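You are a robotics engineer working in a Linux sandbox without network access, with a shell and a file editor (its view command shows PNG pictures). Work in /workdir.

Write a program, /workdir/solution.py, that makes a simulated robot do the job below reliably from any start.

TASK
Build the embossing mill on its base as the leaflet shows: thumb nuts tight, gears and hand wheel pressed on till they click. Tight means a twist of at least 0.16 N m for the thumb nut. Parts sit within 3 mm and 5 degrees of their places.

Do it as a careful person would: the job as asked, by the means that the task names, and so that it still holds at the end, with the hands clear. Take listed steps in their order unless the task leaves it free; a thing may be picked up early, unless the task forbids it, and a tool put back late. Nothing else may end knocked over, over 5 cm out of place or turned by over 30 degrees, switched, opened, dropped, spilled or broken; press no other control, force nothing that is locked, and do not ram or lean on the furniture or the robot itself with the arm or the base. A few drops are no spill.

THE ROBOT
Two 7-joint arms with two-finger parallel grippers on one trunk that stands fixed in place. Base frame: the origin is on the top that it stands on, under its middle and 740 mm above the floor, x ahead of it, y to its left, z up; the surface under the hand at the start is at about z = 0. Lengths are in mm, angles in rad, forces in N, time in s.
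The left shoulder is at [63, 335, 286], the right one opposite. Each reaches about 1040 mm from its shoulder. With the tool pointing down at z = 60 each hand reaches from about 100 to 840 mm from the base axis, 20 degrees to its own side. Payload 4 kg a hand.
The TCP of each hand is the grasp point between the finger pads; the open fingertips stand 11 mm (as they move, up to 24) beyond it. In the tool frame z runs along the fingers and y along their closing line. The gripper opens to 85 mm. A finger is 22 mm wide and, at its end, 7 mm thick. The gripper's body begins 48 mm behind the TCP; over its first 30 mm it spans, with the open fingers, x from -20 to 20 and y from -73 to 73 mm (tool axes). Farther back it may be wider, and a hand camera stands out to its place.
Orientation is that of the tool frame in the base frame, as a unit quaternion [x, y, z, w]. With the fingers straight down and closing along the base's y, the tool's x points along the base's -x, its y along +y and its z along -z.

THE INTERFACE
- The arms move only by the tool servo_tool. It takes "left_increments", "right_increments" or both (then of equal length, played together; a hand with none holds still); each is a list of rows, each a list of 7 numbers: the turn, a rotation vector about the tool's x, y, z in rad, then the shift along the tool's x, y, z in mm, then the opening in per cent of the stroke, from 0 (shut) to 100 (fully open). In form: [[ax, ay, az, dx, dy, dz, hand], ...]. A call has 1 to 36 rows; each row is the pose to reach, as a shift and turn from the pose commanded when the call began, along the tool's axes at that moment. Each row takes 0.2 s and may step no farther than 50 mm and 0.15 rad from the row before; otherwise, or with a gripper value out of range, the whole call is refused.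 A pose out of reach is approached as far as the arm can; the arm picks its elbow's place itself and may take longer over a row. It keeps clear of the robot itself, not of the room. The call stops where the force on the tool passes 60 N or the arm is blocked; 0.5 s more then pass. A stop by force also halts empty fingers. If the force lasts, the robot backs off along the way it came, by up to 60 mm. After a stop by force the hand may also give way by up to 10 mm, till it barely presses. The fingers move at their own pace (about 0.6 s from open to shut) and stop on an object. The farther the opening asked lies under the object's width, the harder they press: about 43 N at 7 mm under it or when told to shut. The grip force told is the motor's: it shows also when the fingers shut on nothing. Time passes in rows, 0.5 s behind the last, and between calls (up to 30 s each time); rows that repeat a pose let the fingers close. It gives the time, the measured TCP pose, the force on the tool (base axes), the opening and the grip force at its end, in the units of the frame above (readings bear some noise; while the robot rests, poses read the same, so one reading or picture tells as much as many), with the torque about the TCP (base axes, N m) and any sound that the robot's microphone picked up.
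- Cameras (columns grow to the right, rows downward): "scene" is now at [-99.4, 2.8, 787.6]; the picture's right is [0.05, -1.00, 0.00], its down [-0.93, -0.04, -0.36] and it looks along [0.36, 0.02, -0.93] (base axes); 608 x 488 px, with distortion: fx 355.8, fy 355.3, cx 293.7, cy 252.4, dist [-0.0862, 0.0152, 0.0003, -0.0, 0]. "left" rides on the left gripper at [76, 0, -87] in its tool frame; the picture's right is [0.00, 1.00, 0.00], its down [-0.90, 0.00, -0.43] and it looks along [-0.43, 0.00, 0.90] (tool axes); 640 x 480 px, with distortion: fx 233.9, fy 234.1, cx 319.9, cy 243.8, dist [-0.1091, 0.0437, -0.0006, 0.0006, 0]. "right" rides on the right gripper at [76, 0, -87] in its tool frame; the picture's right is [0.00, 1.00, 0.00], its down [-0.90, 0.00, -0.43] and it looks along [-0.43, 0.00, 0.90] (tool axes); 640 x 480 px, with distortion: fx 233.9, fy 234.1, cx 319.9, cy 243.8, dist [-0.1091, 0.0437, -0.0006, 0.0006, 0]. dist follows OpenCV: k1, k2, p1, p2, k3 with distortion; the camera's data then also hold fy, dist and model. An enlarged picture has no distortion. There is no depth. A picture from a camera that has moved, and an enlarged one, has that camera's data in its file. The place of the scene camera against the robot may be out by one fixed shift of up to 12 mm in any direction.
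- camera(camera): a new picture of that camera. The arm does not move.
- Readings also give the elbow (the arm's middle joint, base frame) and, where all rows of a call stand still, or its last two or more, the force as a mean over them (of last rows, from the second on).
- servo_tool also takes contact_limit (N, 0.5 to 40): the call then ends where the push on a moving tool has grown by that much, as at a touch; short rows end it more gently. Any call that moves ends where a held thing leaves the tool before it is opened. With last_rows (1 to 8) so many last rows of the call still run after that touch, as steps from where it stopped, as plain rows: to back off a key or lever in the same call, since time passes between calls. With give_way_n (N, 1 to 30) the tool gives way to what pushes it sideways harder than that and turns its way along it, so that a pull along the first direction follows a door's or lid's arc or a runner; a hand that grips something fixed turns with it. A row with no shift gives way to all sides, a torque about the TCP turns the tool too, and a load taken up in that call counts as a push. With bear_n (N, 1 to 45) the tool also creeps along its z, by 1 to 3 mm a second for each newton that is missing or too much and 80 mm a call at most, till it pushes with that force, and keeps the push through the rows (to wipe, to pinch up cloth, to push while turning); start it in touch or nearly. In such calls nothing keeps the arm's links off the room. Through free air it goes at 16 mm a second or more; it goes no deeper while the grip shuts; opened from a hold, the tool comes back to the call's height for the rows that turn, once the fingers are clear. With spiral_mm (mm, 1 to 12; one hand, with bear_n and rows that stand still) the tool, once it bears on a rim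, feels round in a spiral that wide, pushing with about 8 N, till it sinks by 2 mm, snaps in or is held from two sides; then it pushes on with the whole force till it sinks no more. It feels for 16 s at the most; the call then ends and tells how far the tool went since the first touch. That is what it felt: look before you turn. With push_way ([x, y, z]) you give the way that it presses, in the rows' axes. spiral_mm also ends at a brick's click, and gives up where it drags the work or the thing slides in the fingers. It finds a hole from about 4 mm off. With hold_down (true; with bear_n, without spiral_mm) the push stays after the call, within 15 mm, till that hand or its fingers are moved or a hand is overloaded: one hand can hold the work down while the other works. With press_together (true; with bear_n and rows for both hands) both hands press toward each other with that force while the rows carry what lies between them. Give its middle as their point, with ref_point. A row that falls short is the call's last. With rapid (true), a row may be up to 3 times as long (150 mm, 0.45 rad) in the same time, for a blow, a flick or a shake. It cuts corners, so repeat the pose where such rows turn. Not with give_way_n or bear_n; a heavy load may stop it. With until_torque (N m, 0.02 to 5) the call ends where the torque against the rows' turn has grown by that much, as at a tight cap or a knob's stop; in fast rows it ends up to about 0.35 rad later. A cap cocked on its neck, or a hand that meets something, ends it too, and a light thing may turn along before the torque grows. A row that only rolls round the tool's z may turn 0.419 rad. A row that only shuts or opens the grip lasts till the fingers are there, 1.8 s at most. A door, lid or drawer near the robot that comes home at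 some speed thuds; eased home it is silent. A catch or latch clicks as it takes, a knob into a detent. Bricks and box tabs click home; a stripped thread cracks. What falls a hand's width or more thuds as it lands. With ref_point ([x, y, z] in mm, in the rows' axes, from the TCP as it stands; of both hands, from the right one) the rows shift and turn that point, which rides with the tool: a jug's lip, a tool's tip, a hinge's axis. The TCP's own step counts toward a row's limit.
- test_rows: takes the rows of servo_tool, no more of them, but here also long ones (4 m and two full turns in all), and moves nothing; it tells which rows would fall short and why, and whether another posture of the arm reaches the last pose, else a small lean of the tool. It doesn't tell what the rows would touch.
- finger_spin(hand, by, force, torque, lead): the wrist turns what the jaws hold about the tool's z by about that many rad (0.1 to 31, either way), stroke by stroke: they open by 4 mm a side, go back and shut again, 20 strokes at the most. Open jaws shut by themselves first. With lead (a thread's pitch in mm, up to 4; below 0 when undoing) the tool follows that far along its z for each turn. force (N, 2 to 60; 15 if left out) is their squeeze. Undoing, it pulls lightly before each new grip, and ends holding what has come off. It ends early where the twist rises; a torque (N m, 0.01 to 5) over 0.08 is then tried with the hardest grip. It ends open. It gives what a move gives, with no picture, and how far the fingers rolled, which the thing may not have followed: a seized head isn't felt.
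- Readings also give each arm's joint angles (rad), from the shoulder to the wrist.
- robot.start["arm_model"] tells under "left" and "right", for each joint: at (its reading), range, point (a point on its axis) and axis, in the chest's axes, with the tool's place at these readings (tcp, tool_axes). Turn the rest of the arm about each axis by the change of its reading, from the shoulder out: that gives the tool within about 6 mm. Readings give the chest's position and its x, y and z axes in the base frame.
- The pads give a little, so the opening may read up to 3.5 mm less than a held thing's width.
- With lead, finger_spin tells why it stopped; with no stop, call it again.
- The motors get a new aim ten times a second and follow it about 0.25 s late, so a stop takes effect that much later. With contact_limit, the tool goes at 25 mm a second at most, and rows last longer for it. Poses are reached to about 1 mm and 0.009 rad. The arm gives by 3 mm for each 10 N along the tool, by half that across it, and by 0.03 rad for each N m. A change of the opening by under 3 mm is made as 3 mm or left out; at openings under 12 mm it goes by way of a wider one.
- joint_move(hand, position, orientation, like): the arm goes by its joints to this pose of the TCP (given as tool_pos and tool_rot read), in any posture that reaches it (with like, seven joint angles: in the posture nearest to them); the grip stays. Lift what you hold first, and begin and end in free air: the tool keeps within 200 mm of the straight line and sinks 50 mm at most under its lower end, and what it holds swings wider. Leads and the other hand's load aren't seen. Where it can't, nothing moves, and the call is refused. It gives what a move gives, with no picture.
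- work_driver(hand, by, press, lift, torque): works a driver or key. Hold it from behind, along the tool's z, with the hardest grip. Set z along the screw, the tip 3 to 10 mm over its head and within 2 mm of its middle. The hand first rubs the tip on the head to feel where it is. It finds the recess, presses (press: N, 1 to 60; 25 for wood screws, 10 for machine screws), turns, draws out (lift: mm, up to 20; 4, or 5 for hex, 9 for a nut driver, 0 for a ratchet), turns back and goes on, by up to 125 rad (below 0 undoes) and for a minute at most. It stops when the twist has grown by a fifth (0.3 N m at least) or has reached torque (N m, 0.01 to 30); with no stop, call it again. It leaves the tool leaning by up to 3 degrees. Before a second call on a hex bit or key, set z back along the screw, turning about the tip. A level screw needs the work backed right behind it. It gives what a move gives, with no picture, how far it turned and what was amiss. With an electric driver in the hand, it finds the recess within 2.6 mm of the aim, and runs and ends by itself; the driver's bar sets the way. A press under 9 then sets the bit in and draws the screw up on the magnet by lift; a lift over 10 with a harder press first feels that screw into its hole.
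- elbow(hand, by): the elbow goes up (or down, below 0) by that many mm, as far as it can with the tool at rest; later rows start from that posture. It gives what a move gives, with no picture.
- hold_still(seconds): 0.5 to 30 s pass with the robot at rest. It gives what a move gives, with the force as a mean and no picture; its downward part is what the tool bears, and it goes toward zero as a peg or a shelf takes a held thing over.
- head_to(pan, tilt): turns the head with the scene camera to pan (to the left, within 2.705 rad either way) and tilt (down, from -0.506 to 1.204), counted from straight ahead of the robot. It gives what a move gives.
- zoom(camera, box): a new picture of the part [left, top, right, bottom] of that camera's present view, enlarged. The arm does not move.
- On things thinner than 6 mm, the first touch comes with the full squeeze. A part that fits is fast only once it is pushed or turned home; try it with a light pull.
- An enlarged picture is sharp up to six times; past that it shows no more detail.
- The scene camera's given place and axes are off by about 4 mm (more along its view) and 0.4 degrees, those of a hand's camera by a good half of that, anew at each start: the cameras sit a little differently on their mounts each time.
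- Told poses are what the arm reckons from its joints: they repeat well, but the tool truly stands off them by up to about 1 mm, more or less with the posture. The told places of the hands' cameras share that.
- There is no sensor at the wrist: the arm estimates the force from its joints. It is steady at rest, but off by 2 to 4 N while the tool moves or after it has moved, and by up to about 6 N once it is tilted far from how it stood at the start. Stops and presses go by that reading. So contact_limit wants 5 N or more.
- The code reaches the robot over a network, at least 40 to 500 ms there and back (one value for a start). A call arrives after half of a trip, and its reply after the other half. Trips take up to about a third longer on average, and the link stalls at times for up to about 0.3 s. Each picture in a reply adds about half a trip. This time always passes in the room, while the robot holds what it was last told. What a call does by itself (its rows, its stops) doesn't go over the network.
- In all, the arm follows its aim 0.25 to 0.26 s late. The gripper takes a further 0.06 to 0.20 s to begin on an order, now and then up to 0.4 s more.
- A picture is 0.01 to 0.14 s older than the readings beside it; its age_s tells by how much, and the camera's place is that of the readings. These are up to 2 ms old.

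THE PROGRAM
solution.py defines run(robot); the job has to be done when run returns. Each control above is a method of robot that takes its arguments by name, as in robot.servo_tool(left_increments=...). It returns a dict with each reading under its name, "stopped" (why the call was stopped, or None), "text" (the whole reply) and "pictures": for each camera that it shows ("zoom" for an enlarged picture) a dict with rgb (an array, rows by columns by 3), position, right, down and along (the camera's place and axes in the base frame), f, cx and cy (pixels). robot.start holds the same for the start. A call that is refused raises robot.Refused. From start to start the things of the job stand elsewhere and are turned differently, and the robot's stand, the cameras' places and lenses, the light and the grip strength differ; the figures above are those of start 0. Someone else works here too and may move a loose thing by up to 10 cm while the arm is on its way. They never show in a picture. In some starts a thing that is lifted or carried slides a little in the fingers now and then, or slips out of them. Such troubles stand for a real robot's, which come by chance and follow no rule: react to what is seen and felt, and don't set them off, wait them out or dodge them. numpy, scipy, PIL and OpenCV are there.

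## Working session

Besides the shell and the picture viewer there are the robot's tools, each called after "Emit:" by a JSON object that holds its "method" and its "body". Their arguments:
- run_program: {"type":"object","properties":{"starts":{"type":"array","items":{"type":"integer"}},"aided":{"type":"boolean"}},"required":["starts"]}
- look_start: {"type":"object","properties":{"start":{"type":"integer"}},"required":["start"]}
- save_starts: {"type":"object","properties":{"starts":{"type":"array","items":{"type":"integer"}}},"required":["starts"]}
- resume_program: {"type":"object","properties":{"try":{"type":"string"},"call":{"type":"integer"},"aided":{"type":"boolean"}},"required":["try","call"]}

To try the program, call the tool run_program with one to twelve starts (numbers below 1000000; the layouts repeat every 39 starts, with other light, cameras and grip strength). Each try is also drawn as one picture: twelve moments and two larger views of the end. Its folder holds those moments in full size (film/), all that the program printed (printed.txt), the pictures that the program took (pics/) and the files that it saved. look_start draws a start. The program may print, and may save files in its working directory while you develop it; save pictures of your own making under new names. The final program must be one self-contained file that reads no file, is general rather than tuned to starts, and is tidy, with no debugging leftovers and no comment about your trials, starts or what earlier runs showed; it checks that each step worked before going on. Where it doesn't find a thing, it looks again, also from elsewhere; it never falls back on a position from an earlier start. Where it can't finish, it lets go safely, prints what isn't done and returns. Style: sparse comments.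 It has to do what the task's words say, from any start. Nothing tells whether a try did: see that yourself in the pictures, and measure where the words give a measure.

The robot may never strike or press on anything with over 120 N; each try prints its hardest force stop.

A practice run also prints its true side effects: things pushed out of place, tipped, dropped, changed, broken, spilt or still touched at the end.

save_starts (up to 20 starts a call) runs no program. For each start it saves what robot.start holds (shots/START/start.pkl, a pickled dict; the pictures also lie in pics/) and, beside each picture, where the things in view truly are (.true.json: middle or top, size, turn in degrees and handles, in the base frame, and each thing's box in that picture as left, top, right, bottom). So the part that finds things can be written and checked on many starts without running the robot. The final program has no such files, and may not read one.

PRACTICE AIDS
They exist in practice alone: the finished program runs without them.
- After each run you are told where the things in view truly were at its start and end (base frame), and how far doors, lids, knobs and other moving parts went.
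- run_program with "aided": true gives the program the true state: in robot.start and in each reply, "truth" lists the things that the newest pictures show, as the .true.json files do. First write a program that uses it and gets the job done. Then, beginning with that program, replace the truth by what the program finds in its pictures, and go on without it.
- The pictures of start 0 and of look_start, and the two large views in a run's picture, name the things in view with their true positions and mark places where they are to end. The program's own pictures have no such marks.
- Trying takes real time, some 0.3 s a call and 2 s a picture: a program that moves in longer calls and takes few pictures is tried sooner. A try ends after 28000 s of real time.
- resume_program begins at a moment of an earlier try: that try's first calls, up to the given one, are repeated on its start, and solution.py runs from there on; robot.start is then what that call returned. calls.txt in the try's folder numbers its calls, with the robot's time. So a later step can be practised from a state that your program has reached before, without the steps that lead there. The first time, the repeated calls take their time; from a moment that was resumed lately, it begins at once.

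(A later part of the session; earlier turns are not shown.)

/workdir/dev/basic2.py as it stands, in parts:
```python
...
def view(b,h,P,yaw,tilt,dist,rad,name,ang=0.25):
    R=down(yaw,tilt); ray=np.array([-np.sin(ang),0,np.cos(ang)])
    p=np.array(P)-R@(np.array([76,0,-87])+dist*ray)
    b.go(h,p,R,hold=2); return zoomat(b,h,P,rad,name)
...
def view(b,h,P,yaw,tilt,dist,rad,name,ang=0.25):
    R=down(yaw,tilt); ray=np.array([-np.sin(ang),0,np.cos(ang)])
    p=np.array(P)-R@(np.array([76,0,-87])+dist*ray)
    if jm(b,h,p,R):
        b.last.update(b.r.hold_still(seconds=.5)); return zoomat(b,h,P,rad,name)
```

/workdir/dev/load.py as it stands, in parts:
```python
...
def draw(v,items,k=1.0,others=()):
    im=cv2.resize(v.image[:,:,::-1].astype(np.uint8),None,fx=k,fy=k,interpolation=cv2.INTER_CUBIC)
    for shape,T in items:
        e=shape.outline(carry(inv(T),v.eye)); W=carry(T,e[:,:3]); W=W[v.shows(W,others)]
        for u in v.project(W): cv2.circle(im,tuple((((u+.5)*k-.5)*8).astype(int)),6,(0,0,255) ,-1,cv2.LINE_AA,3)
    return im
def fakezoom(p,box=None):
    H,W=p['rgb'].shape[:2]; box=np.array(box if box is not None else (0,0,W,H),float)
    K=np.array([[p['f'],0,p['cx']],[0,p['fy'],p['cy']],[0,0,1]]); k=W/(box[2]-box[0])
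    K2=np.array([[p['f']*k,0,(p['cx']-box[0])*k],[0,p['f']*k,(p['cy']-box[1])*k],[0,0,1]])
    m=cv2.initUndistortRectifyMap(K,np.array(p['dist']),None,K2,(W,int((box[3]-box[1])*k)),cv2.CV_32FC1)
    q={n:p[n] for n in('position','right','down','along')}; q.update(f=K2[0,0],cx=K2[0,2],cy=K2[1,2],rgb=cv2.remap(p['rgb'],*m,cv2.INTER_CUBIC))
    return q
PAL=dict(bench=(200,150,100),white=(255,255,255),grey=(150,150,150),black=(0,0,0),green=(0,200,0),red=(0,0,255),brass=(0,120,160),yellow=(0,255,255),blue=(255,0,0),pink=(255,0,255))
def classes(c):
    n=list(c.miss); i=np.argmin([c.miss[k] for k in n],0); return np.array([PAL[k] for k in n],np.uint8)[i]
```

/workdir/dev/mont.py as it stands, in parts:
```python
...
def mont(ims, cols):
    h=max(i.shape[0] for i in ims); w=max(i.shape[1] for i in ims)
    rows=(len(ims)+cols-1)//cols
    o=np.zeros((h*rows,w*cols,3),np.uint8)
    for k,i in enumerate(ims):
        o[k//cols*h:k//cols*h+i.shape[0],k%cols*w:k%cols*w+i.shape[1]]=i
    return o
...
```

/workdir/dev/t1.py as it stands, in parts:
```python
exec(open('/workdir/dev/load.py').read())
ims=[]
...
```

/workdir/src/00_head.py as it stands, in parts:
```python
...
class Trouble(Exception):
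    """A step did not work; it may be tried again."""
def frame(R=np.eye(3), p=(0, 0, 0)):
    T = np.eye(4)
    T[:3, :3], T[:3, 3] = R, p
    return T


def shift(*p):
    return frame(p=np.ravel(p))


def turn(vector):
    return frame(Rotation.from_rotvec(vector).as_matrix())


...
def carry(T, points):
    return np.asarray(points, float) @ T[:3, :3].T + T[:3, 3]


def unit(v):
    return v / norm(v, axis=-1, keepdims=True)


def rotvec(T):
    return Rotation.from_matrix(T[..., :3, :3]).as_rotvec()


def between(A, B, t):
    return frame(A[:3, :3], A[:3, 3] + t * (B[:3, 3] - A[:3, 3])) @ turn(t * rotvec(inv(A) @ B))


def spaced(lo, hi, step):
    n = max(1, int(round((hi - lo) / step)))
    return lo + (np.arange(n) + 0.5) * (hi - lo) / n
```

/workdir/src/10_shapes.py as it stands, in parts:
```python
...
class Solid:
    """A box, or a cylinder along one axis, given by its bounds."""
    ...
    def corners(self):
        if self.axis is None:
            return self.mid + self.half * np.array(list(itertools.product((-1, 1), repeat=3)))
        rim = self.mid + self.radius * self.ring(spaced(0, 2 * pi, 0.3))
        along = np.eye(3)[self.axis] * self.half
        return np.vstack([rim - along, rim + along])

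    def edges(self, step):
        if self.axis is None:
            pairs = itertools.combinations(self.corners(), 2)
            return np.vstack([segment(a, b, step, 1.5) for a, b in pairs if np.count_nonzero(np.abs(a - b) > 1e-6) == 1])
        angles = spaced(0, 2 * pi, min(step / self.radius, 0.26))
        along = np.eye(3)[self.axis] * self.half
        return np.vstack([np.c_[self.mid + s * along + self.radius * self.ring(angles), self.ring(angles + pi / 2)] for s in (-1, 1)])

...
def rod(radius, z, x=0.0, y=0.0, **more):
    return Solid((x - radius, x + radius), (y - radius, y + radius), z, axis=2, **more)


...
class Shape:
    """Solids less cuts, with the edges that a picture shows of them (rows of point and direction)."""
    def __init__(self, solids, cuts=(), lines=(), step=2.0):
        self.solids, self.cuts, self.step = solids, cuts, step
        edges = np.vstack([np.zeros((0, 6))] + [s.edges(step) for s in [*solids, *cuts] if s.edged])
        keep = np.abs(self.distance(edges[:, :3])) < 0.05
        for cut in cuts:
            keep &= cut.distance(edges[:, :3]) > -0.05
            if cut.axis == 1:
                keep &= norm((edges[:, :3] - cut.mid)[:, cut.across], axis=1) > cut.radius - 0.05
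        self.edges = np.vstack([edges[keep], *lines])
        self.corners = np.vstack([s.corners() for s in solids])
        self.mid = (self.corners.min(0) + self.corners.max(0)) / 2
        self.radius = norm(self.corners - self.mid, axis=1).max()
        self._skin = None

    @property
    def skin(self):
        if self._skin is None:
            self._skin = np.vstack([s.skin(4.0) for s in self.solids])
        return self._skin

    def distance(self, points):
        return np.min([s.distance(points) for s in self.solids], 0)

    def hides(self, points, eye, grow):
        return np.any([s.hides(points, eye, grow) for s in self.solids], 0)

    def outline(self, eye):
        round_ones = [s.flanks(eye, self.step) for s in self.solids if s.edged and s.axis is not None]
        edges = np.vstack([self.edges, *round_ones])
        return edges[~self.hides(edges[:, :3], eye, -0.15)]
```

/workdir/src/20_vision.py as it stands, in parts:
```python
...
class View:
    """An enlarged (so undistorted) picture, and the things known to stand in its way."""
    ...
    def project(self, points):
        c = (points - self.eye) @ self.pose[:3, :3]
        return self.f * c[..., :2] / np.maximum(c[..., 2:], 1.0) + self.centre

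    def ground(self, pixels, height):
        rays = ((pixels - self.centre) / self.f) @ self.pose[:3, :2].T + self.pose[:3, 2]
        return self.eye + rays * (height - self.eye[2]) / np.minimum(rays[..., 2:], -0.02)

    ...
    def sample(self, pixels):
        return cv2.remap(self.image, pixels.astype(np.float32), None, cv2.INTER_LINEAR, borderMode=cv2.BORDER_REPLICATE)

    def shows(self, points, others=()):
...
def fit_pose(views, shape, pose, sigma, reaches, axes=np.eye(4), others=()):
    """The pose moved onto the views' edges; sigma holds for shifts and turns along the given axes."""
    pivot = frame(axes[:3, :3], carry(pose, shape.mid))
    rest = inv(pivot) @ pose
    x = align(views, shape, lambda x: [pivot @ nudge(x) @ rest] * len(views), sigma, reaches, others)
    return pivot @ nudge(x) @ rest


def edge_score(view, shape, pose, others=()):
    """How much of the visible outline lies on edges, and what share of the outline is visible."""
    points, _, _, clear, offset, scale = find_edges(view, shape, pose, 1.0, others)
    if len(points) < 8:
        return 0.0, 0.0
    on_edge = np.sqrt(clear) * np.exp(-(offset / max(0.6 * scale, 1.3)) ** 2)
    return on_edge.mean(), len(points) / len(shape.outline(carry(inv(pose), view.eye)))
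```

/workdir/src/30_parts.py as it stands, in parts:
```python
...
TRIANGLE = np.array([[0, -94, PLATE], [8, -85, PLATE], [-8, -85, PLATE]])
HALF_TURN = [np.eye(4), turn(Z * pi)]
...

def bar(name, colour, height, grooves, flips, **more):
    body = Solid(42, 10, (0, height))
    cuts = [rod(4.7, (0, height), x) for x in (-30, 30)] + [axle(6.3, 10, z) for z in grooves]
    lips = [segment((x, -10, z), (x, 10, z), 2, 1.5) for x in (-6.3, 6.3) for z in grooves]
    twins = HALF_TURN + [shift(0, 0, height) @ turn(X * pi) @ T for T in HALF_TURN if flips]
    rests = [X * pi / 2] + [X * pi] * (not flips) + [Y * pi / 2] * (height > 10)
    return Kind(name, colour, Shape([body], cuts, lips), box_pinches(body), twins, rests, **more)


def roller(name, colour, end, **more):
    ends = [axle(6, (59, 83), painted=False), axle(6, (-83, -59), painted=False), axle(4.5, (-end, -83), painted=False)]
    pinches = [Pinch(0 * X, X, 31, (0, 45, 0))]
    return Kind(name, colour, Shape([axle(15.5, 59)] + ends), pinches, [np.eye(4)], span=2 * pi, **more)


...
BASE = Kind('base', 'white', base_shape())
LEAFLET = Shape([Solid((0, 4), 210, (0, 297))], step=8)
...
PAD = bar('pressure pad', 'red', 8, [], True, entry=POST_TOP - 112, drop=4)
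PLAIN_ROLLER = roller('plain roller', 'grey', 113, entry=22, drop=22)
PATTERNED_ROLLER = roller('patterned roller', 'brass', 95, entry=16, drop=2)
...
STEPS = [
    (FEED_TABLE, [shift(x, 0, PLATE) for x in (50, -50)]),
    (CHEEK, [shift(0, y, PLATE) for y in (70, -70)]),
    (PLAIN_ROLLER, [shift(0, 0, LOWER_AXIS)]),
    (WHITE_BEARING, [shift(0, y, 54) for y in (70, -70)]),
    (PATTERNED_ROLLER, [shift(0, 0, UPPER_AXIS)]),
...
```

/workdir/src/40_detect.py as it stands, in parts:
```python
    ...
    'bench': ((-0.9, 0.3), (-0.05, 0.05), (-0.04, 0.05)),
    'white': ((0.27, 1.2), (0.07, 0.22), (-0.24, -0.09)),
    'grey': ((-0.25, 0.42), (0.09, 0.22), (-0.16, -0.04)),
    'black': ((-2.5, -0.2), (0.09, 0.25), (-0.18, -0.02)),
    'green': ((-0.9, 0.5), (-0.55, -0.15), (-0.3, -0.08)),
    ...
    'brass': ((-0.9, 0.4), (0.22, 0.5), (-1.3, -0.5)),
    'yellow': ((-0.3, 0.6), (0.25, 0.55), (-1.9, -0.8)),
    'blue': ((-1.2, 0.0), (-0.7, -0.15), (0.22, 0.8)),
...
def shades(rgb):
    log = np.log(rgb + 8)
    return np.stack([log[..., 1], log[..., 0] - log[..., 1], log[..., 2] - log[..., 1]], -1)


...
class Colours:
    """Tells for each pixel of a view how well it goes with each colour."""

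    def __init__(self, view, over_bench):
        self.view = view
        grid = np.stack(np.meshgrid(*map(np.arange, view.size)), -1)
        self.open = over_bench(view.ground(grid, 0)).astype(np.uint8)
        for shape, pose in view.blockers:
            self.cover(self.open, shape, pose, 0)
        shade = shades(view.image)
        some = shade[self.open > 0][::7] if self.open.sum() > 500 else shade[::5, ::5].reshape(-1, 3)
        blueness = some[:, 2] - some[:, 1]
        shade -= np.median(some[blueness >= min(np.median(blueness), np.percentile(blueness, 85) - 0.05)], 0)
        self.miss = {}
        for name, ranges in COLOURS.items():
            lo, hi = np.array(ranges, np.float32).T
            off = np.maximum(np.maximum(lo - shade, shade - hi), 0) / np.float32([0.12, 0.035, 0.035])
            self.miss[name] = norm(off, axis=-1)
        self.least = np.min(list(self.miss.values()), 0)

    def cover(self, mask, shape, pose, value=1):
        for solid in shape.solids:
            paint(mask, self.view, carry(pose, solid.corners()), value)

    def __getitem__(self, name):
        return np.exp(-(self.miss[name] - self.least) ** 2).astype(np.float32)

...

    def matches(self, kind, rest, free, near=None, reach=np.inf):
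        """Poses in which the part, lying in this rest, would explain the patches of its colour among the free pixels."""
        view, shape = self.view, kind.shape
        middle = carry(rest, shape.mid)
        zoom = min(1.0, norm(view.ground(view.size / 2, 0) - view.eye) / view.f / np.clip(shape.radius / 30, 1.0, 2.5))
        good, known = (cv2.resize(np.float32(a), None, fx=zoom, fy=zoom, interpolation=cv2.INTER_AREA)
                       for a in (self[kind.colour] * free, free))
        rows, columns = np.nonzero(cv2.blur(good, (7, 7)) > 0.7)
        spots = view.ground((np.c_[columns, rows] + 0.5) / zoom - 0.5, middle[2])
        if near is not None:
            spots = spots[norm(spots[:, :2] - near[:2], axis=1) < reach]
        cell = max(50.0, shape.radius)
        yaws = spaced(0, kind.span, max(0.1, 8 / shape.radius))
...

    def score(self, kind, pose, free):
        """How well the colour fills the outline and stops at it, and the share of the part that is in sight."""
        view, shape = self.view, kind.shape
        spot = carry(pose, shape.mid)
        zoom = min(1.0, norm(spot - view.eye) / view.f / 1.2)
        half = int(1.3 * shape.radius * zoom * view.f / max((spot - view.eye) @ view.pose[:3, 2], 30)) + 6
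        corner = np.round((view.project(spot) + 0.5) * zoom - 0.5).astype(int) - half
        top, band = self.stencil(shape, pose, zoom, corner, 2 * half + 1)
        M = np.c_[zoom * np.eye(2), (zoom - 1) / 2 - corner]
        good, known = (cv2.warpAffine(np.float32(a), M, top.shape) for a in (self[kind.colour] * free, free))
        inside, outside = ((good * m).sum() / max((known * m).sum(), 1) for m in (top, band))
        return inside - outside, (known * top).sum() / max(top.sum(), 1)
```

View /workdir/view/a.jpg

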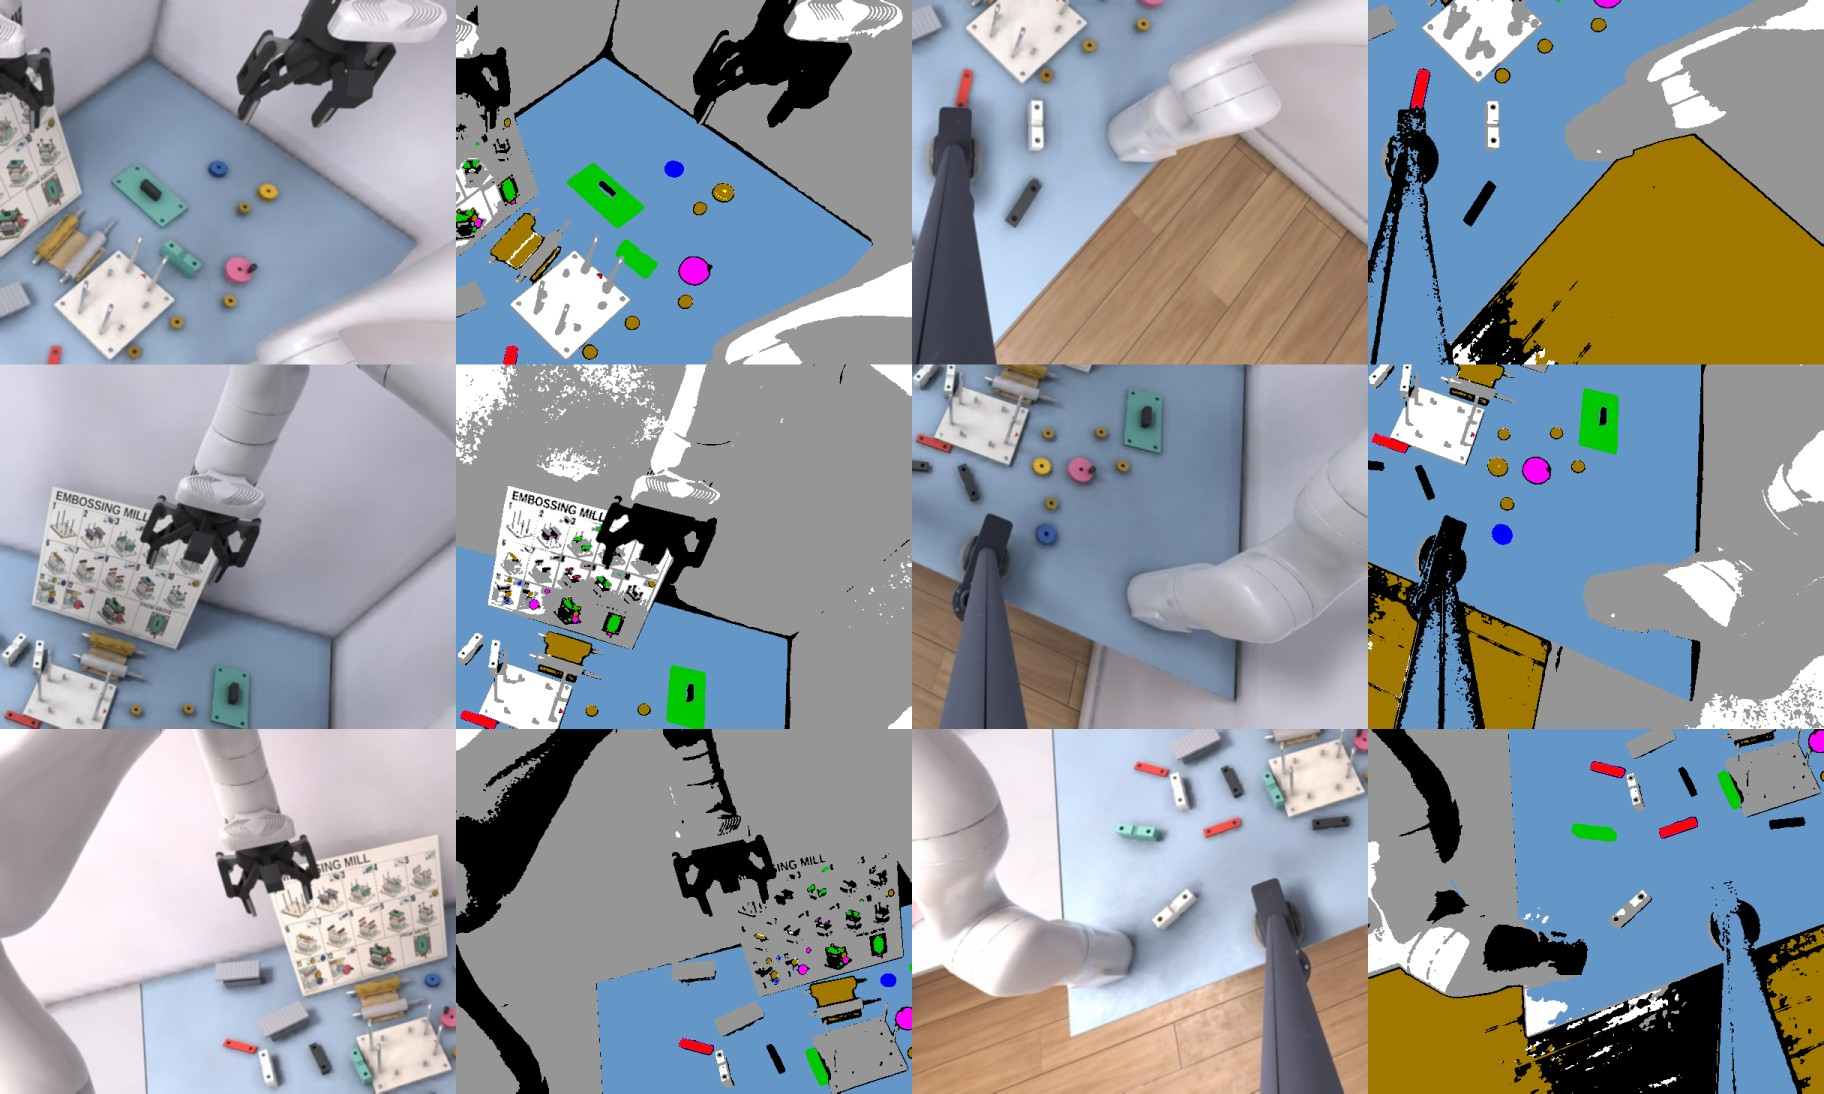

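```bash
cd /workdir && python3 - <<'E'
s=open('src/10_shapes.py').read()
a=s.index('        self.corners = np.vstack([s.corners() for s in solids])')
b=s.index('    def outline(self, eye):')
s=s[:a]+'''        self.corners = np.vstack([s.corners() for s in solids])
        self.box = Solid(*zip(self.corners.min(0), self.corners.max(0)))
        self.mid, self.radius = self.box.mid, norm(self.corners - self.box.mid, axis=1).max()

    @functools.cached_property
    def skin(self):
        return np.vstack([s.skin(np.clip(s.half.min() / 3, 4, 8)) for s in self.solids])

    def distance(self, points):
        return np.min([s.distance(points) for s in self.solids], 0)

    def hides(self, points, eye, grow):
        hidden = self.box.hides(points, eye, grow + 0.2)
        if hidden.any():
            hidden[hidden] = np.any([s.hides(points[hidden], eye, grow) for s in self.solids], 0)
        return hidden

'''+s[b:]+'''

def distances(points, obstacles, limit):
    """From each point to the nearest of the (shape, pose) obstacles, told up to the limit."""
    flat = points.reshape(-1, 3)
    least, lo, hi = np.full(len(flat), float(limit)), flat.min(0), flat.max(0)
    for shape, pose in obstacles:
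        centre = carry(pose, shape.mid)
        if norm(centre - np.clip(centre, lo, hi)) < shape.radius + limit:
            local = (flat - pose[:3, 3]) @ pose[:3, :3]
            off = np.abs(local - shape.mid) < shape.box.half + limit
            near = np.flatnonzero(off[:, 0] & off[:, 1] & off[:, 2])
            if len(near):
                least[near] = np.minimum(least[near], shape.distance(local[near]))
    return least.reshape(points.shape[:-1])


def block(x, y, z, axis=None):
    return Shape([Solid(x, y, z, axis, edged=False)])


def strut(a, b, radius):
    z = unit(np.subtract(b, a))
    x = unit(np.cross(np.eye(3)[np.argmin(np.abs(z))], z))
    return block(radius, radius, (0, norm(np.subtract(b, a))), 2), frame(np.c_[x, np.cross(z, x), z], a)
'''
open('src/10_shapes.py','w').write(s)

s=open('src/40_detect.py').read()
a=s.index('    def __init__(self, view, over_bench):')
b=s.index('        shade = shades(view.image)')
s=s[:a]+'''    def __init__(self, view, over_bench):
        self.view, self.over_bench, self.masks = view, over_bench, {}
'''+s[b:]
s=s.replace("some = shade[self.open > 0][::7] if self.open.sum() > 500 else shade[::5, ::5].reshape(-1, 3)","some = shade[self.free(0) > 0][::7] if self.free(0).sum() > 500 else shade[::5, ::5].reshape(-1, 3)")
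a=s.index('    def cover(self'); b=s.index('    def __getitem__')
s=s[:a]+'''    def free(self, height):
        """The pixels through which a thing of this height on the bench could be seen."""
        level = int(np.ceil(height / 20)) * 20
        if level not in self.masks:
            pixels = np.stack(np.meshgrid(*[spaced(4, n - 5, 5) for n in self.view.size]), -1)
            points = self.view.ground(pixels.reshape(-1, 2), level)
            seen = self.over_bench(points)
            seen[seen] = self.view.shows(points[seen])
            self.masks[level] = cv2.resize(np.float32(seen.reshape(pixels.shape[:2])), tuple(self.view.size), interpolation=cv2.INTER_NEAREST)
        return self.masks[level]

'''+s[b:]
s=s.replace("def matches(self, kind, rest, free, near=None, reach=np.inf):","def matches(self, kind, rest, near=None, reach=np.inf):")
s=s.replace("would explain the patches of its colour among the free pixels.","would explain the patches of its colour.")
s=s.replace("        middle = carry(rest, shape.mid)\n","        middle, free = carry(rest, shape.mid), self.free(kind.height(rest))\n")
s=s.replace("def score(self, kind, pose, free):","def score(self, kind, pose):")
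s=s.replace("        spot = carry(pose, shape.mid)\n","        spot, free = carry(pose, shape.mid), self.free(kind.height(pose))\n")
s=s.replace("'white': ((0.27, 1.2)","'white': ((0.15, 1.2)").replace("    'black':","    'steel': ((-0.35, 0.65), (0.09, 0.24), (-0.2, -0.04)),\n    'black':")
s=s.replace("'yellow': ((-0.3, 0.6), (0.25, 0.55), (-1.9, -0.8))","'yellow': ((-0.3, 0.7), (0.2, 0.55), (-1.9, -0.6))")
open('src/40_detect.py','w').write(s)
s=open('src/30_parts.py').read()
s=s.replace('''@ T)


def bar(''','''@ T)

    def height(self, pose):
        return max(carry(pose, s.corners())[:, 2].max() for s in self.shape.solids if s.painted)


def bar(''')
s=s.replace("roller('plain roller', 'grey'","roller('plain roller', 'steel'")
open('src/30_parts.py','w').write(s)
s=open('dev/load.py').read().replace("grey=(150,150,150),","grey=(150,150,150),steel=(120,120,120),"); open('dev/load.py','w').write(s)
E
cat > src/50_arm.py <<'E'


# ---------------------------------------------------------------- the robot's build

def fingertip(gap):
    """How far the fingers reach past the TCP at this opening."""
    return np.sqrt(57.5 ** 2 - (gap / 2 - 5.5) ** 2) - 33


@functools.lru_cache(None)
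def hand_shape(gap):
    g, tip = gap / 2, fingertip(gap)
    finger = [(11, (g, g + 7.5), (tip - 38, tip)), (7.5, (g, g + 13.5), (tip - 40, tip - 7)), (14, (g, g + 33), (tip - 60, tip - 40)),
              (19.5, (0, g + 13), (-80, tip - 43)), (14, (g, g / 2 + 53), (-66, tip - 56)), (14, (0, 69), (-98, -56 - g / 4))]
    boxes = finger + [(x, (-b, -a), z) for x, (a, b), z in finger]
    boxes += [(20, 42, (-95, -48)), (30, 38, (-95, -79)), ((-58, -30), 20, (-122, -79)), ((62, 102), 16, (-120, -89)),
              ((30, 90), 12, (-122, -104)), ((30, 86), 46, (-172, -141))]
    return Shape([Solid(*box, edged=False) for box in boxes] + [rod(39, (-150, -95), edged=False), rod(47, (-175, -141), edged=False)])


def mast(pan):
    T = turn(Z * pan)
    return [(block(47, 47, (0, 100), 2), T), (block((-75, 82), 28, (92, 118)), T), (block((-200, -50), 70, (650, 850)), T),
            strut(carry(T, (-10, 0, 100)), carry(T, (-138, 0, 660)), 32)]


def zyz(R):
    """Both sets of angles about z, y and z that make up each rotation."""
    a = np.c_[np.arctan2(R[:, 1, 2], R[:, 0, 2]), np.arccos(np.clip(R[:, 2, 2], -1, 1)), np.arctan2(R[:, 2, 1], -R[:, 2, 0])]
    return a, a * (1, -1, 1) + (pi, 0, pi)


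class Chain:
    """An arm's kinematics; joint angles come in rows."""

    def __init__(self, model, chest):
        self.at, (self.lo, self.hi) = np.array(model['at']), np.array(model['range']).T
        self.point, axis = carry(chest, model['point']), unit(np.array(model['axis'])) @ chest[:3, :3].T
        self.axis, self.cross = axis, np.array([np.cross(np.eye(3), a) for a in axis])
        self.tool = chest @ frame(Rotation.from_matrix(np.array(model['tool_axes']).T).as_matrix(), model['tcp'])
        upright, P, A = (a[0] for a in self.fk(np.zeros(7)))
        self.upright, self.sign = upright[:3, :3], np.sign(A.sum(1))
        self.shoulder = np.r_[P[0, :2], P[1, 2]]
        self.upper, self.fore, self.hand = P[3, 2] - P[1, 2], P[5, 2] - P[3, 2], upright[2, 3] - P[5, 2]

    def fk(self, q):
        q = np.atleast_2d(q) - self.at
        steps = np.eye(3) + np.sin(q)[..., None, None] * self.cross + (1 - np.cos(q))[..., None, None] * (self.cross @ self.cross)
        R, t, P, A = np.eye(3), 0, np.empty((len(q), 7, 3)), np.empty((len(q), 7, 3))
        for i in range(7):
            P[:, i], A[:, i] = R @ self.point[i] + t, R @ self.axis[i]
            R = R @ steps[:, i]
            t = P[:, i] - R @ self.point[i]
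        T = np.tile(np.eye(4), (len(q), 1, 1))
        T[:, :3, :3], T[:, :3, 3] = R, t
        return T @ self.tool, P, A

    def reach(self, q, goal, steps=2):
        """The nearest joint angles for the goal, which is how the arm itself follows a row, and the miss that is left."""
        for k in range(steps + 1):
            T, P, A = self.fk(q)
            miss = np.c_[(goal[:3, 3] - T[:, :3, 3]) / 300, rotvec(goal[:3, :3] @ T[:, :3, :3].transpose(0, 2, 1))]
            if k == steps:
                return q, 300 * norm(miss, axis=1)
            J = np.concatenate([np.cross(A, T[:, None, :3, 3] - P) / 300, A], 2)
            step = (J @ np.linalg.solve(J.transpose(0, 2, 1) @ J + 1e-4 * np.eye(6), miss[..., None]))[..., 0]
            q = q + step * np.minimum(1, 0.5 / (np.abs(step).max(1, keepdims=True) + 1e-9))

    def follow(self, q, poses):
        """Joint angles along the poses, for each of the first postures; nan from where the arm cannot follow."""
        track = [np.atleast_2d(q)]
        alive = np.ones(len(track[0]), bool)
        for pose in poses:
            q = np.full_like(track[0], np.nan)
            if alive.any():
                ahead, miss = self.reach(track[-1][alive], pose)
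                good = (miss < 1.5) & self.within(ahead) & (np.abs(ahead - track[-1][alive]).max(1) < 0.6)
                alive[alive] = good
                q[alive] = ahead[good]
            track.append(q)
        return np.stack(track, 1)

    def within(self, q):
        return ((q > self.lo + 0.05) & (q < self.hi - 0.05)).all(-1) & (q[..., 3] > 0.3)

    def postures(self, goal):
        """Joint angles for the goal with the elbow up or swung aside, and the swing of each."""
        wrist = goal[:3, 3] - self.hand * goal[:3, 2] - self.shoulder
        bend = (wrist @ wrist - self.upper ** 2 - self.fore ** 2) / (2 * self.upper * self.fore)
        if not np.cos(self.hi[3]) < bend < 0.97:
            return np.zeros((0, 7)), np.zeros(0)
        bend = np.arccos(bend)
        lean = np.arctan2(norm(wrist[:2]), wrist[2]) - np.arctan2(self.fore * np.sin(bend), self.upper + self.fore * np.cos(bend))
        swings = np.array([0, 0.2, -0.2, 0.45, -0.45, 0.75, -0.75, 1.1, -1.1])
        upper = Rotation.from_rotvec(np.outer(swings, unit(wrist))) * Rotation.from_euler('ZY', [np.arctan2(wrist[1], wrist[0]), lean])
        fore = (upper * Rotation.from_rotvec(Y * bend)).inv().as_matrix() @ goal[:3, :3] @ self.upright.T
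        q = np.vstack([np.c_[a, np.full(len(a), bend), b] for a in zyz(upper.as_matrix()) for b in zyz(fore)]) * self.sign
        q, swings = (q + pi) % (2 * pi) - pi, np.tile(swings, 4)
        usual = (np.abs(q[:, 2]) < 2.4) & (np.abs(q[:, 4]) < 2.6)
        if not usual.any():
            return np.zeros((0, 7)), np.zeros(0)
        q, miss = self.reach(q[usual], goal, 3)
        good = (miss < 1) & self.within(q)
        return q[good], np.abs(swings[usual][good])

    def clearance(self, q, obstacles):
        """The room that is left round the links, up to 60 mm, for joint angles of any shape."""
        T, P, _ = self.fk(np.nan_to_num(q.reshape(-1, 7)))
        joints = np.stack([P[:, 1], P[:, 3], P[:, 5], P[:, 6]], 1)
        along = np.r_[np.linspace(0.4, 1, 5), np.linspace(1.15, 2, 7), np.linspace(2.3, 2.9, 3)]
        link, part = np.minimum(along.astype(int), 2), (along - np.minimum(along.astype(int), 2))[:, None]
        points = joints[:, link] * (1 - part) + joints[:, link + 1] * part
        room = distances(points, obstacles, 110).min(1) - 50
        own = norm(points[:, 7:] - np.clip(points[:, 7:], self.shoulder * (1, 1, 0), self.shoulder), axis=2).min(1) - 105
        return np.where(np.isnan(q[..., 0]), -1, np.minimum(room, own).reshape(q.shape[:-1]))

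    def column(self):
        return strut(self.shoulder * (1, 1, 0), self.shoulder + 50 * Z, 50)

    def links(self, q):
        P = self.fk(q)[1][0]
        return [strut(P[1], P[3] + 45 * unit(P[3] - P[1]), 58), strut(P[3], P[5] + 40 * unit(P[5] - P[3]), 52), strut(P[5], P[6], 47)]


def line(start, *ends, step=48.0):
    """Poses along straight moves from start through the ends, as rows may take them."""
    poses = []
    for end in ends:
        n = max(norm(end[:3, 3] - start[:3, 3]) / step, norm(rotvec(inv(start) @ end)) / 0.14)
        n = int(np.ceil(n - 1e-4))
        poses += [between(start, end, k / n) for k in range(1, n + 1)]
        start = end
    return poses


def upright(yaw, tilt=0.0):
    """The tool pointing down, leant by tilt toward its camera."""
    return turn(Z * yaw) @ turn(Y * (pi + tilt))
E
cat > src/60_world.py <<'E'


# ---------------------------------------------------------------- what stands where

class Thing:
    def __init__(self, kind, pose, score=0.0):
        self.kind, self.pose, self.score = kind, pose, score
        self.seat = None

    @property
    def body(self):
        return self.kind.shape, self.pose

    @property
    def middle(self):
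        return carry(self.pose, self.kind.shape.mid)

    def overlap(self, bodies):
        return -distances(carry(self.pose, self.kind.shape.skin), bodies, 1).min()


def lying(views, kind, pose, spread, others=()):
    """The pose of a thing on the bench, moved onto its edges."""
    reaches = [r for r in (6, 4, 2.5) if r <= spread] + [2, 1.5, 1, 0.7]
    return fit_pose(views, kind.shape, pose, [spread, spread, 0.6, 0.003, 0.003, 0.15], reaches, others=others)


class World:
    def __init__(self, pan):
        self.mast, self.room, self.furniture, self.things = mast(pan), [], [], []
        self.mill, self.bench = np.eye(4), np.array([[-300, -800], [900, 800]])

    def over_bench(self, points, margin=0.0):
        local = carry(inv(self.mill), points)[..., :2]
        return ((local > self.bench[0] + margin) & (local < self.bench[1] - margin)).all(-1)

    @property
    def loose(self):
        return [t for t in self.things if t.seat is None]

    @property
    def built(self):
        return [(BASE.shape, self.mill)] + [t.body for t in self.things if t.seat is not None]

    def wanted(self, kind):
        return sum(len(seats) for k, seats in STEPS if k is kind) - sum(t.kind is kind and t.seat is not None for t in self.things)

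    def obstacles(self, but=None):
        return self.room + self.mast + self.furniture + [(BASE.shape, self.mill)] + [t.body for t in self.things if t is not but]

    def find_base(self, view):
        colours = Colours(view, self.over_bench)
        found = []
        for _, pose in sorted(colours.matches(BASE, np.eye(4)), key=lambda m: -m[0])[:4]:
            pose = fit_pose([view], BASE.shape, pose, [8, 8, 8, 0.005, 0.005, 0.1], [8, 6, 4, 3, 2])
            found.append((colours.score(BASE, pose)[0] + edge_score(view, BASE.shape, pose)[0], pose))
        score, pose = max(found, key=lambda f: f[0], default=(0, None))
        if score < 0.8:
            raise Trouble('the base is not to be seen')
        return pose

    def face_triangle(self, view):
        patch = np.vstack([TRIANGLE, TRIANGLE.mean(0)]) * 0.5 + TRIANGLE.mean(0) * 0.5
        redness = [shades(view.sample(view.project(carry(self.mill @ T, patch))[None]))[..., 1].mean() for T in HALF_TURN]
        self.mill = self.mill @ HALF_TURN[int(np.argmax(redness))]
        return abs(redness[0] - redness[1]) > 0.2

    def find_room(self, view):
        """The bench's edges, the walls behind it and beside the gears, and the leaflet that leans behind the mill."""
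        self.bench = np.array([[-500, -900], [700, 900]])
        colours = Colours(view, self.over_bench)
        blue = cv2.erode(np.uint8((colours['bench'] * colours.free(0)) > 0.8), np.ones((3, 3), np.uint8))
        _, labels, stats, _ = cv2.connectedComponentsWithStats(blue)
        rows, columns = np.nonzero(np.isin(labels, 1 + np.flatnonzero(stats[1:, 4] > 0.15 * stats[1:, 4].max())))
        spots = carry(inv(self.mill), view.ground(np.c_[columns, rows], self.mill[2, 3]))[:, :2]
        self.bench = (front, right), (back, left) = np.percentile(spots, [0.15, 99.85], axis=0) + [[-5], [5]]
        self.room = [(block(*bounds), self.mill) for bounds in [
            ((back, back + 500), 2000, 2000), (2000, (right - 500, right), 2000),
            ((200, back), (left + 40, 2000), (0, 290)), ((front, back), (left + 20, 2000), (0, 60))]]
        self.room.append((block(2000, 2000, (-500, 0)), np.eye(4)))
        poses = [self.mill @ shift(x, y, 0) @ turn(Y * pi / 6) for x in (240, 260, 280) for y in range(-120, 121, 15)]
        poses = [fit_pose([view], LEAFLET, T, [10, 10, 1, 0.003, 0.003, 0.01], [10, 5, 3]) for T in poses]
        self.furniture = [(LEAFLET, max(poses, key=lambda T: edge_score(view, LEAFLET, T)[0]))]

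    def candidates(self, view, near, reach, fallen):
        colours, found = Colours(view, functools.partial(self.over_bench, margin=8)), []
        fixed = self.furniture[:1] + self.mast[:1] + self.built
        for kind in (k for k, _ in STEPS if self.wanted(k)):
            rests = kind.rests if kind in fallen else kind.rests[:1]
            guesses = sorted((m for rest in rests for m in colours.matches(kind, rest, near, reach)), key=lambda m: -m[0])
            guesses = [t.pose for t in self.loose if t.kind is kind] + [pose for _, pose in guesses[:3 * self.wanted(kind) + len(rests)]]
            for pose in guesses:
                if norm((carry(pose, kind.shape.mid) - near)[:2]) > reach or colours.score(kind, pose)[1] < 0.3:
                    continue
                thing = Thing(kind, lying([view], kind, pose, 4))
                (colour, share), (edges, _) = colours.score(kind, thing.pose), edge_score(view, *thing.body)
                thing.score = (colour + edges) * min(1, 0.4 + 0.7 * share)
                if colour > 0.3 and edges > 0.3 and thing.overlap(fixed) < 4:
                    found.append(thing)
        stale = [t for t in self.loose if norm((t.middle - near)[:2]) < reach - 10 and colours.score(t.kind, t.pose)[1] > 0.7]
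        return found, stale

    def update(self, views, near, reach, fallen=()):
        """Takes in the loose things that the views show within reach of a place."""
        results = [self.candidates(view, near, reach, fallen) for view in views]
        seen = []
        for thing in sorted((t for found, _ in results for t in found), key=lambda t: -t.score):
            room = sum(t.kind is thing.kind for t in seen) < self.wanted(thing.kind)
            if room and thing.score > 0.85 and thing.overlap([t.body for t in seen]) < 3:
                seen.append(thing)
        stale = [t for _, gone in results for t in gone]
        keep = [t for t in self.things if t.seat is not None or (t not in stale and t.overlap([s.body for s in seen]) < 3)]
        self.things = keep + seen
        return seen
E
cat > dev/t2.py <<'E'
exec(open('/workdir/dev/load.py').read())
def robot_bodies(st):
    chest=frame(np.array(st['chest axes']).T,st['chest position']); out=mast(st['head pan, tilt'][0])
    for h in('left','right'):
        c=Chain(st['arm_model'][h],chest); q=np.array(st[h+'_joint angles'])
        out+=c.links(q)+[c.column(),(hand_shape(85),c.fk(q)[0][0])]
    return out
def setup(s):
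    st=pickle.load(open(f'/workdir/shots/{s}/start.pkl','rb')); p=st['pictures']['scene']; rb=robot_bodies(st)
    w=World(st['head pan, tilt'][0]); v=View(fakezoom(p),blockers=rb)
    w.mill=w.find_base(v); ok=w.face_triangle(v); w.find_room(v)
    return st,p,rb,w,v,ok
if __name__=='__main__':
    ims=[]
    for s in map(int,sys.argv[1:]):
        t0=time.time(); st,p,rb,w,v,ok=setup(s); t1=time.time()
        v2=View(fakezoom(p),blockers=rb+w.built+w.furniture); seen=w.update([v2],w.mill[:3,3],900)
        print(s,'mill',w.mill[:3,3],round(np.degrees(rotvec(w.mill)[2]),1),ok,'bench',w.bench.ravel().round(),'leaf',carry(inv(w.mill),w.furniture[0][1][:3,3])[:2].round(),'n',len(seen),'low',[(t.kind.name,round(t.score,2)) for t in seen[-2:]],round(t1-t0,1),round(time.time()-t1,1))
        ims.append(draw(v2,[t.body for t in seen]+w.built+w.furniture,1.5))
    cv2.imwrite('view/a.jpg',mont(ims[:4],2),[1,90])
E
python3 dev/t2.py 0 5 12 30
```

```text
Traceback (most recent call last):
  File "/workdir/dev/t2.py", line 16, in <module>
    t0=time.time(); st,p,rb,w,v,ok=setup(s); t1=time.time()
                                   ~~~~~^^^
  File "/workdir/dev/t2.py", line 11, in setup
    w.mill=w.find_base(v); ok=w.face_triangle(v); w.find_room(v)
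           ~~~~~~~~~~~^^^
  File "/workdir/src/60_world.py", line 59, in find_base
    raise Trouble('the base is not to be seen')
Trouble: the base is not to be seen
```

```bash
cd /workdir && cat > dev/t3.py <<'E'
exec(open('/workdir/dev/t2.py').read().split("if __name__")[0])
st=pickle.load(open('shots/0/start.pkl','rb')); p=st['pictures']['scene']; rb=robot_bodies(st)
w=World(0); v=View(fakezoom(p),blockers=rb); c=Colours(v,w.over_bench)
ms=sorted(c.matches(BASE,np.eye(4)),key=lambda m:-m[0])
for sc,T in ms[:6]:
    T2=fit_pose([v],BASE.shape,T,[8,8,8,.005,.005,.1],[8,6,4,3,2]); print(round(sc,2),T[:3,3],T2[:3,3],c.score(BASE,T2),edge_score(v,BASE.shape,T2))
cv2.imwrite('view/a.jpg',mont([v.image[:,:,::-1].astype(np.uint8),classes(c),np.uint8(np.dstack([c.free(14)*255]*3))],3))
E
python3 dev/t3.py
```

```text
(no output)
```

View /workdir/view/a.jpg

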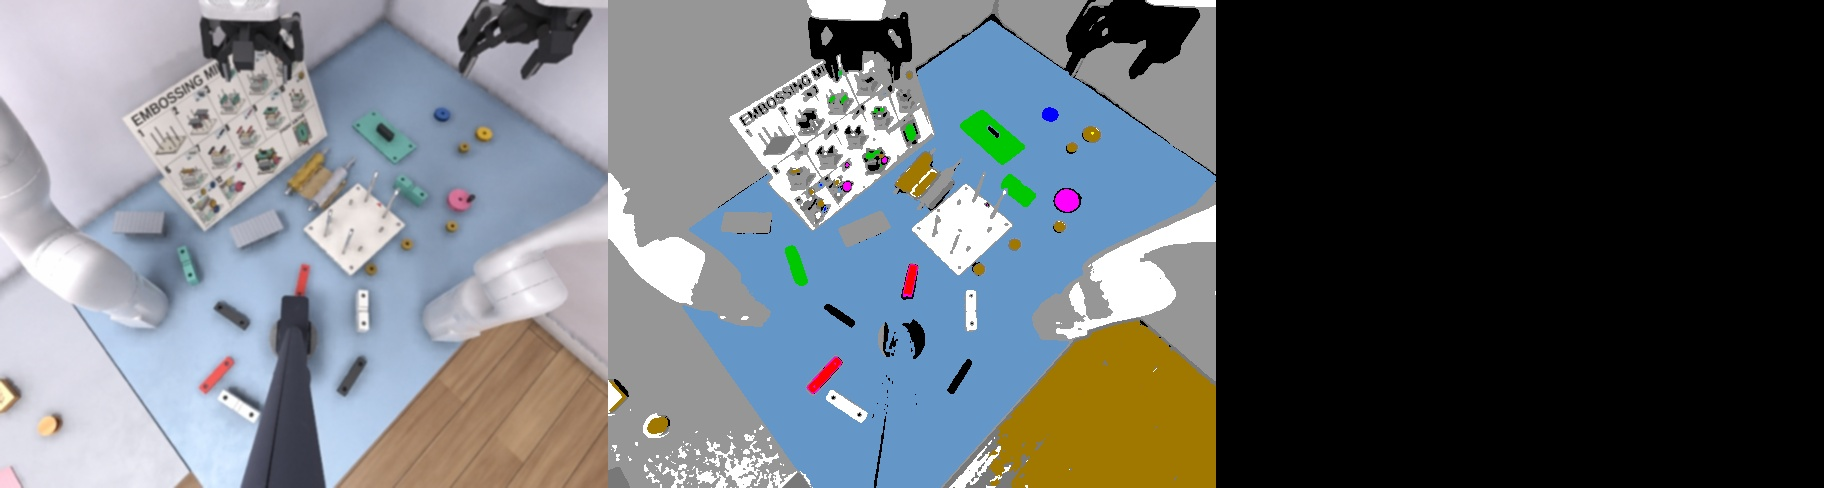

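```bash
cd /workdir && python3 - <<'E'
s=open('src/10_shapes.py').read()
s=s.replace("hidden[hidden] = np.any([s.hides(points[hidden], eye, grow) for s in self.solids], 0)","hidden[hidden] = np.any([s.hides(points[hidden], eye, grow) & (s.distance(eye) > 8) for s in self.solids], 0)")
open('src/10_shapes.py','w').write(s)
E
python3 dev/t2.py 0 5 12 30
```

```text
0 mill [ 278.65 -126.9    -5.94] 45.3 True bench [-350. -599.  451.  607.] leaf [244.  57.] n 19 low [('yellow gear', np.float64(1.18)), ('plain roller', np.float64(1.03))] 4.1 7.3
5 mill [251.99 -49.86   0.36] 0.6 False bench [-351. -600.  447.  598.] leaf [267. -62.] n 19 low [('black bearing', np.float64(1.07)), ('plain roller', np.float64(1.02))] 4.2 7.7
12 mill [309.4  114.74   4.77] 0.3 True bench [-353. -601.  450.  595.] leaf [256.   0.] n 19 low [('yellow gear', np.float64(1.15)), ('plain roller', np.float64(1.03))] 3.8 6.7
30 mill [ 301.17 -195.81   -5.12] 0.2 False bench [-352. -598.  452.  606.] leaf [272. -27.] n 17 low [('thumb nut', np.float64(1.18)), ('thumb nut', np.float64(1.17))] 3.1 6.4
```

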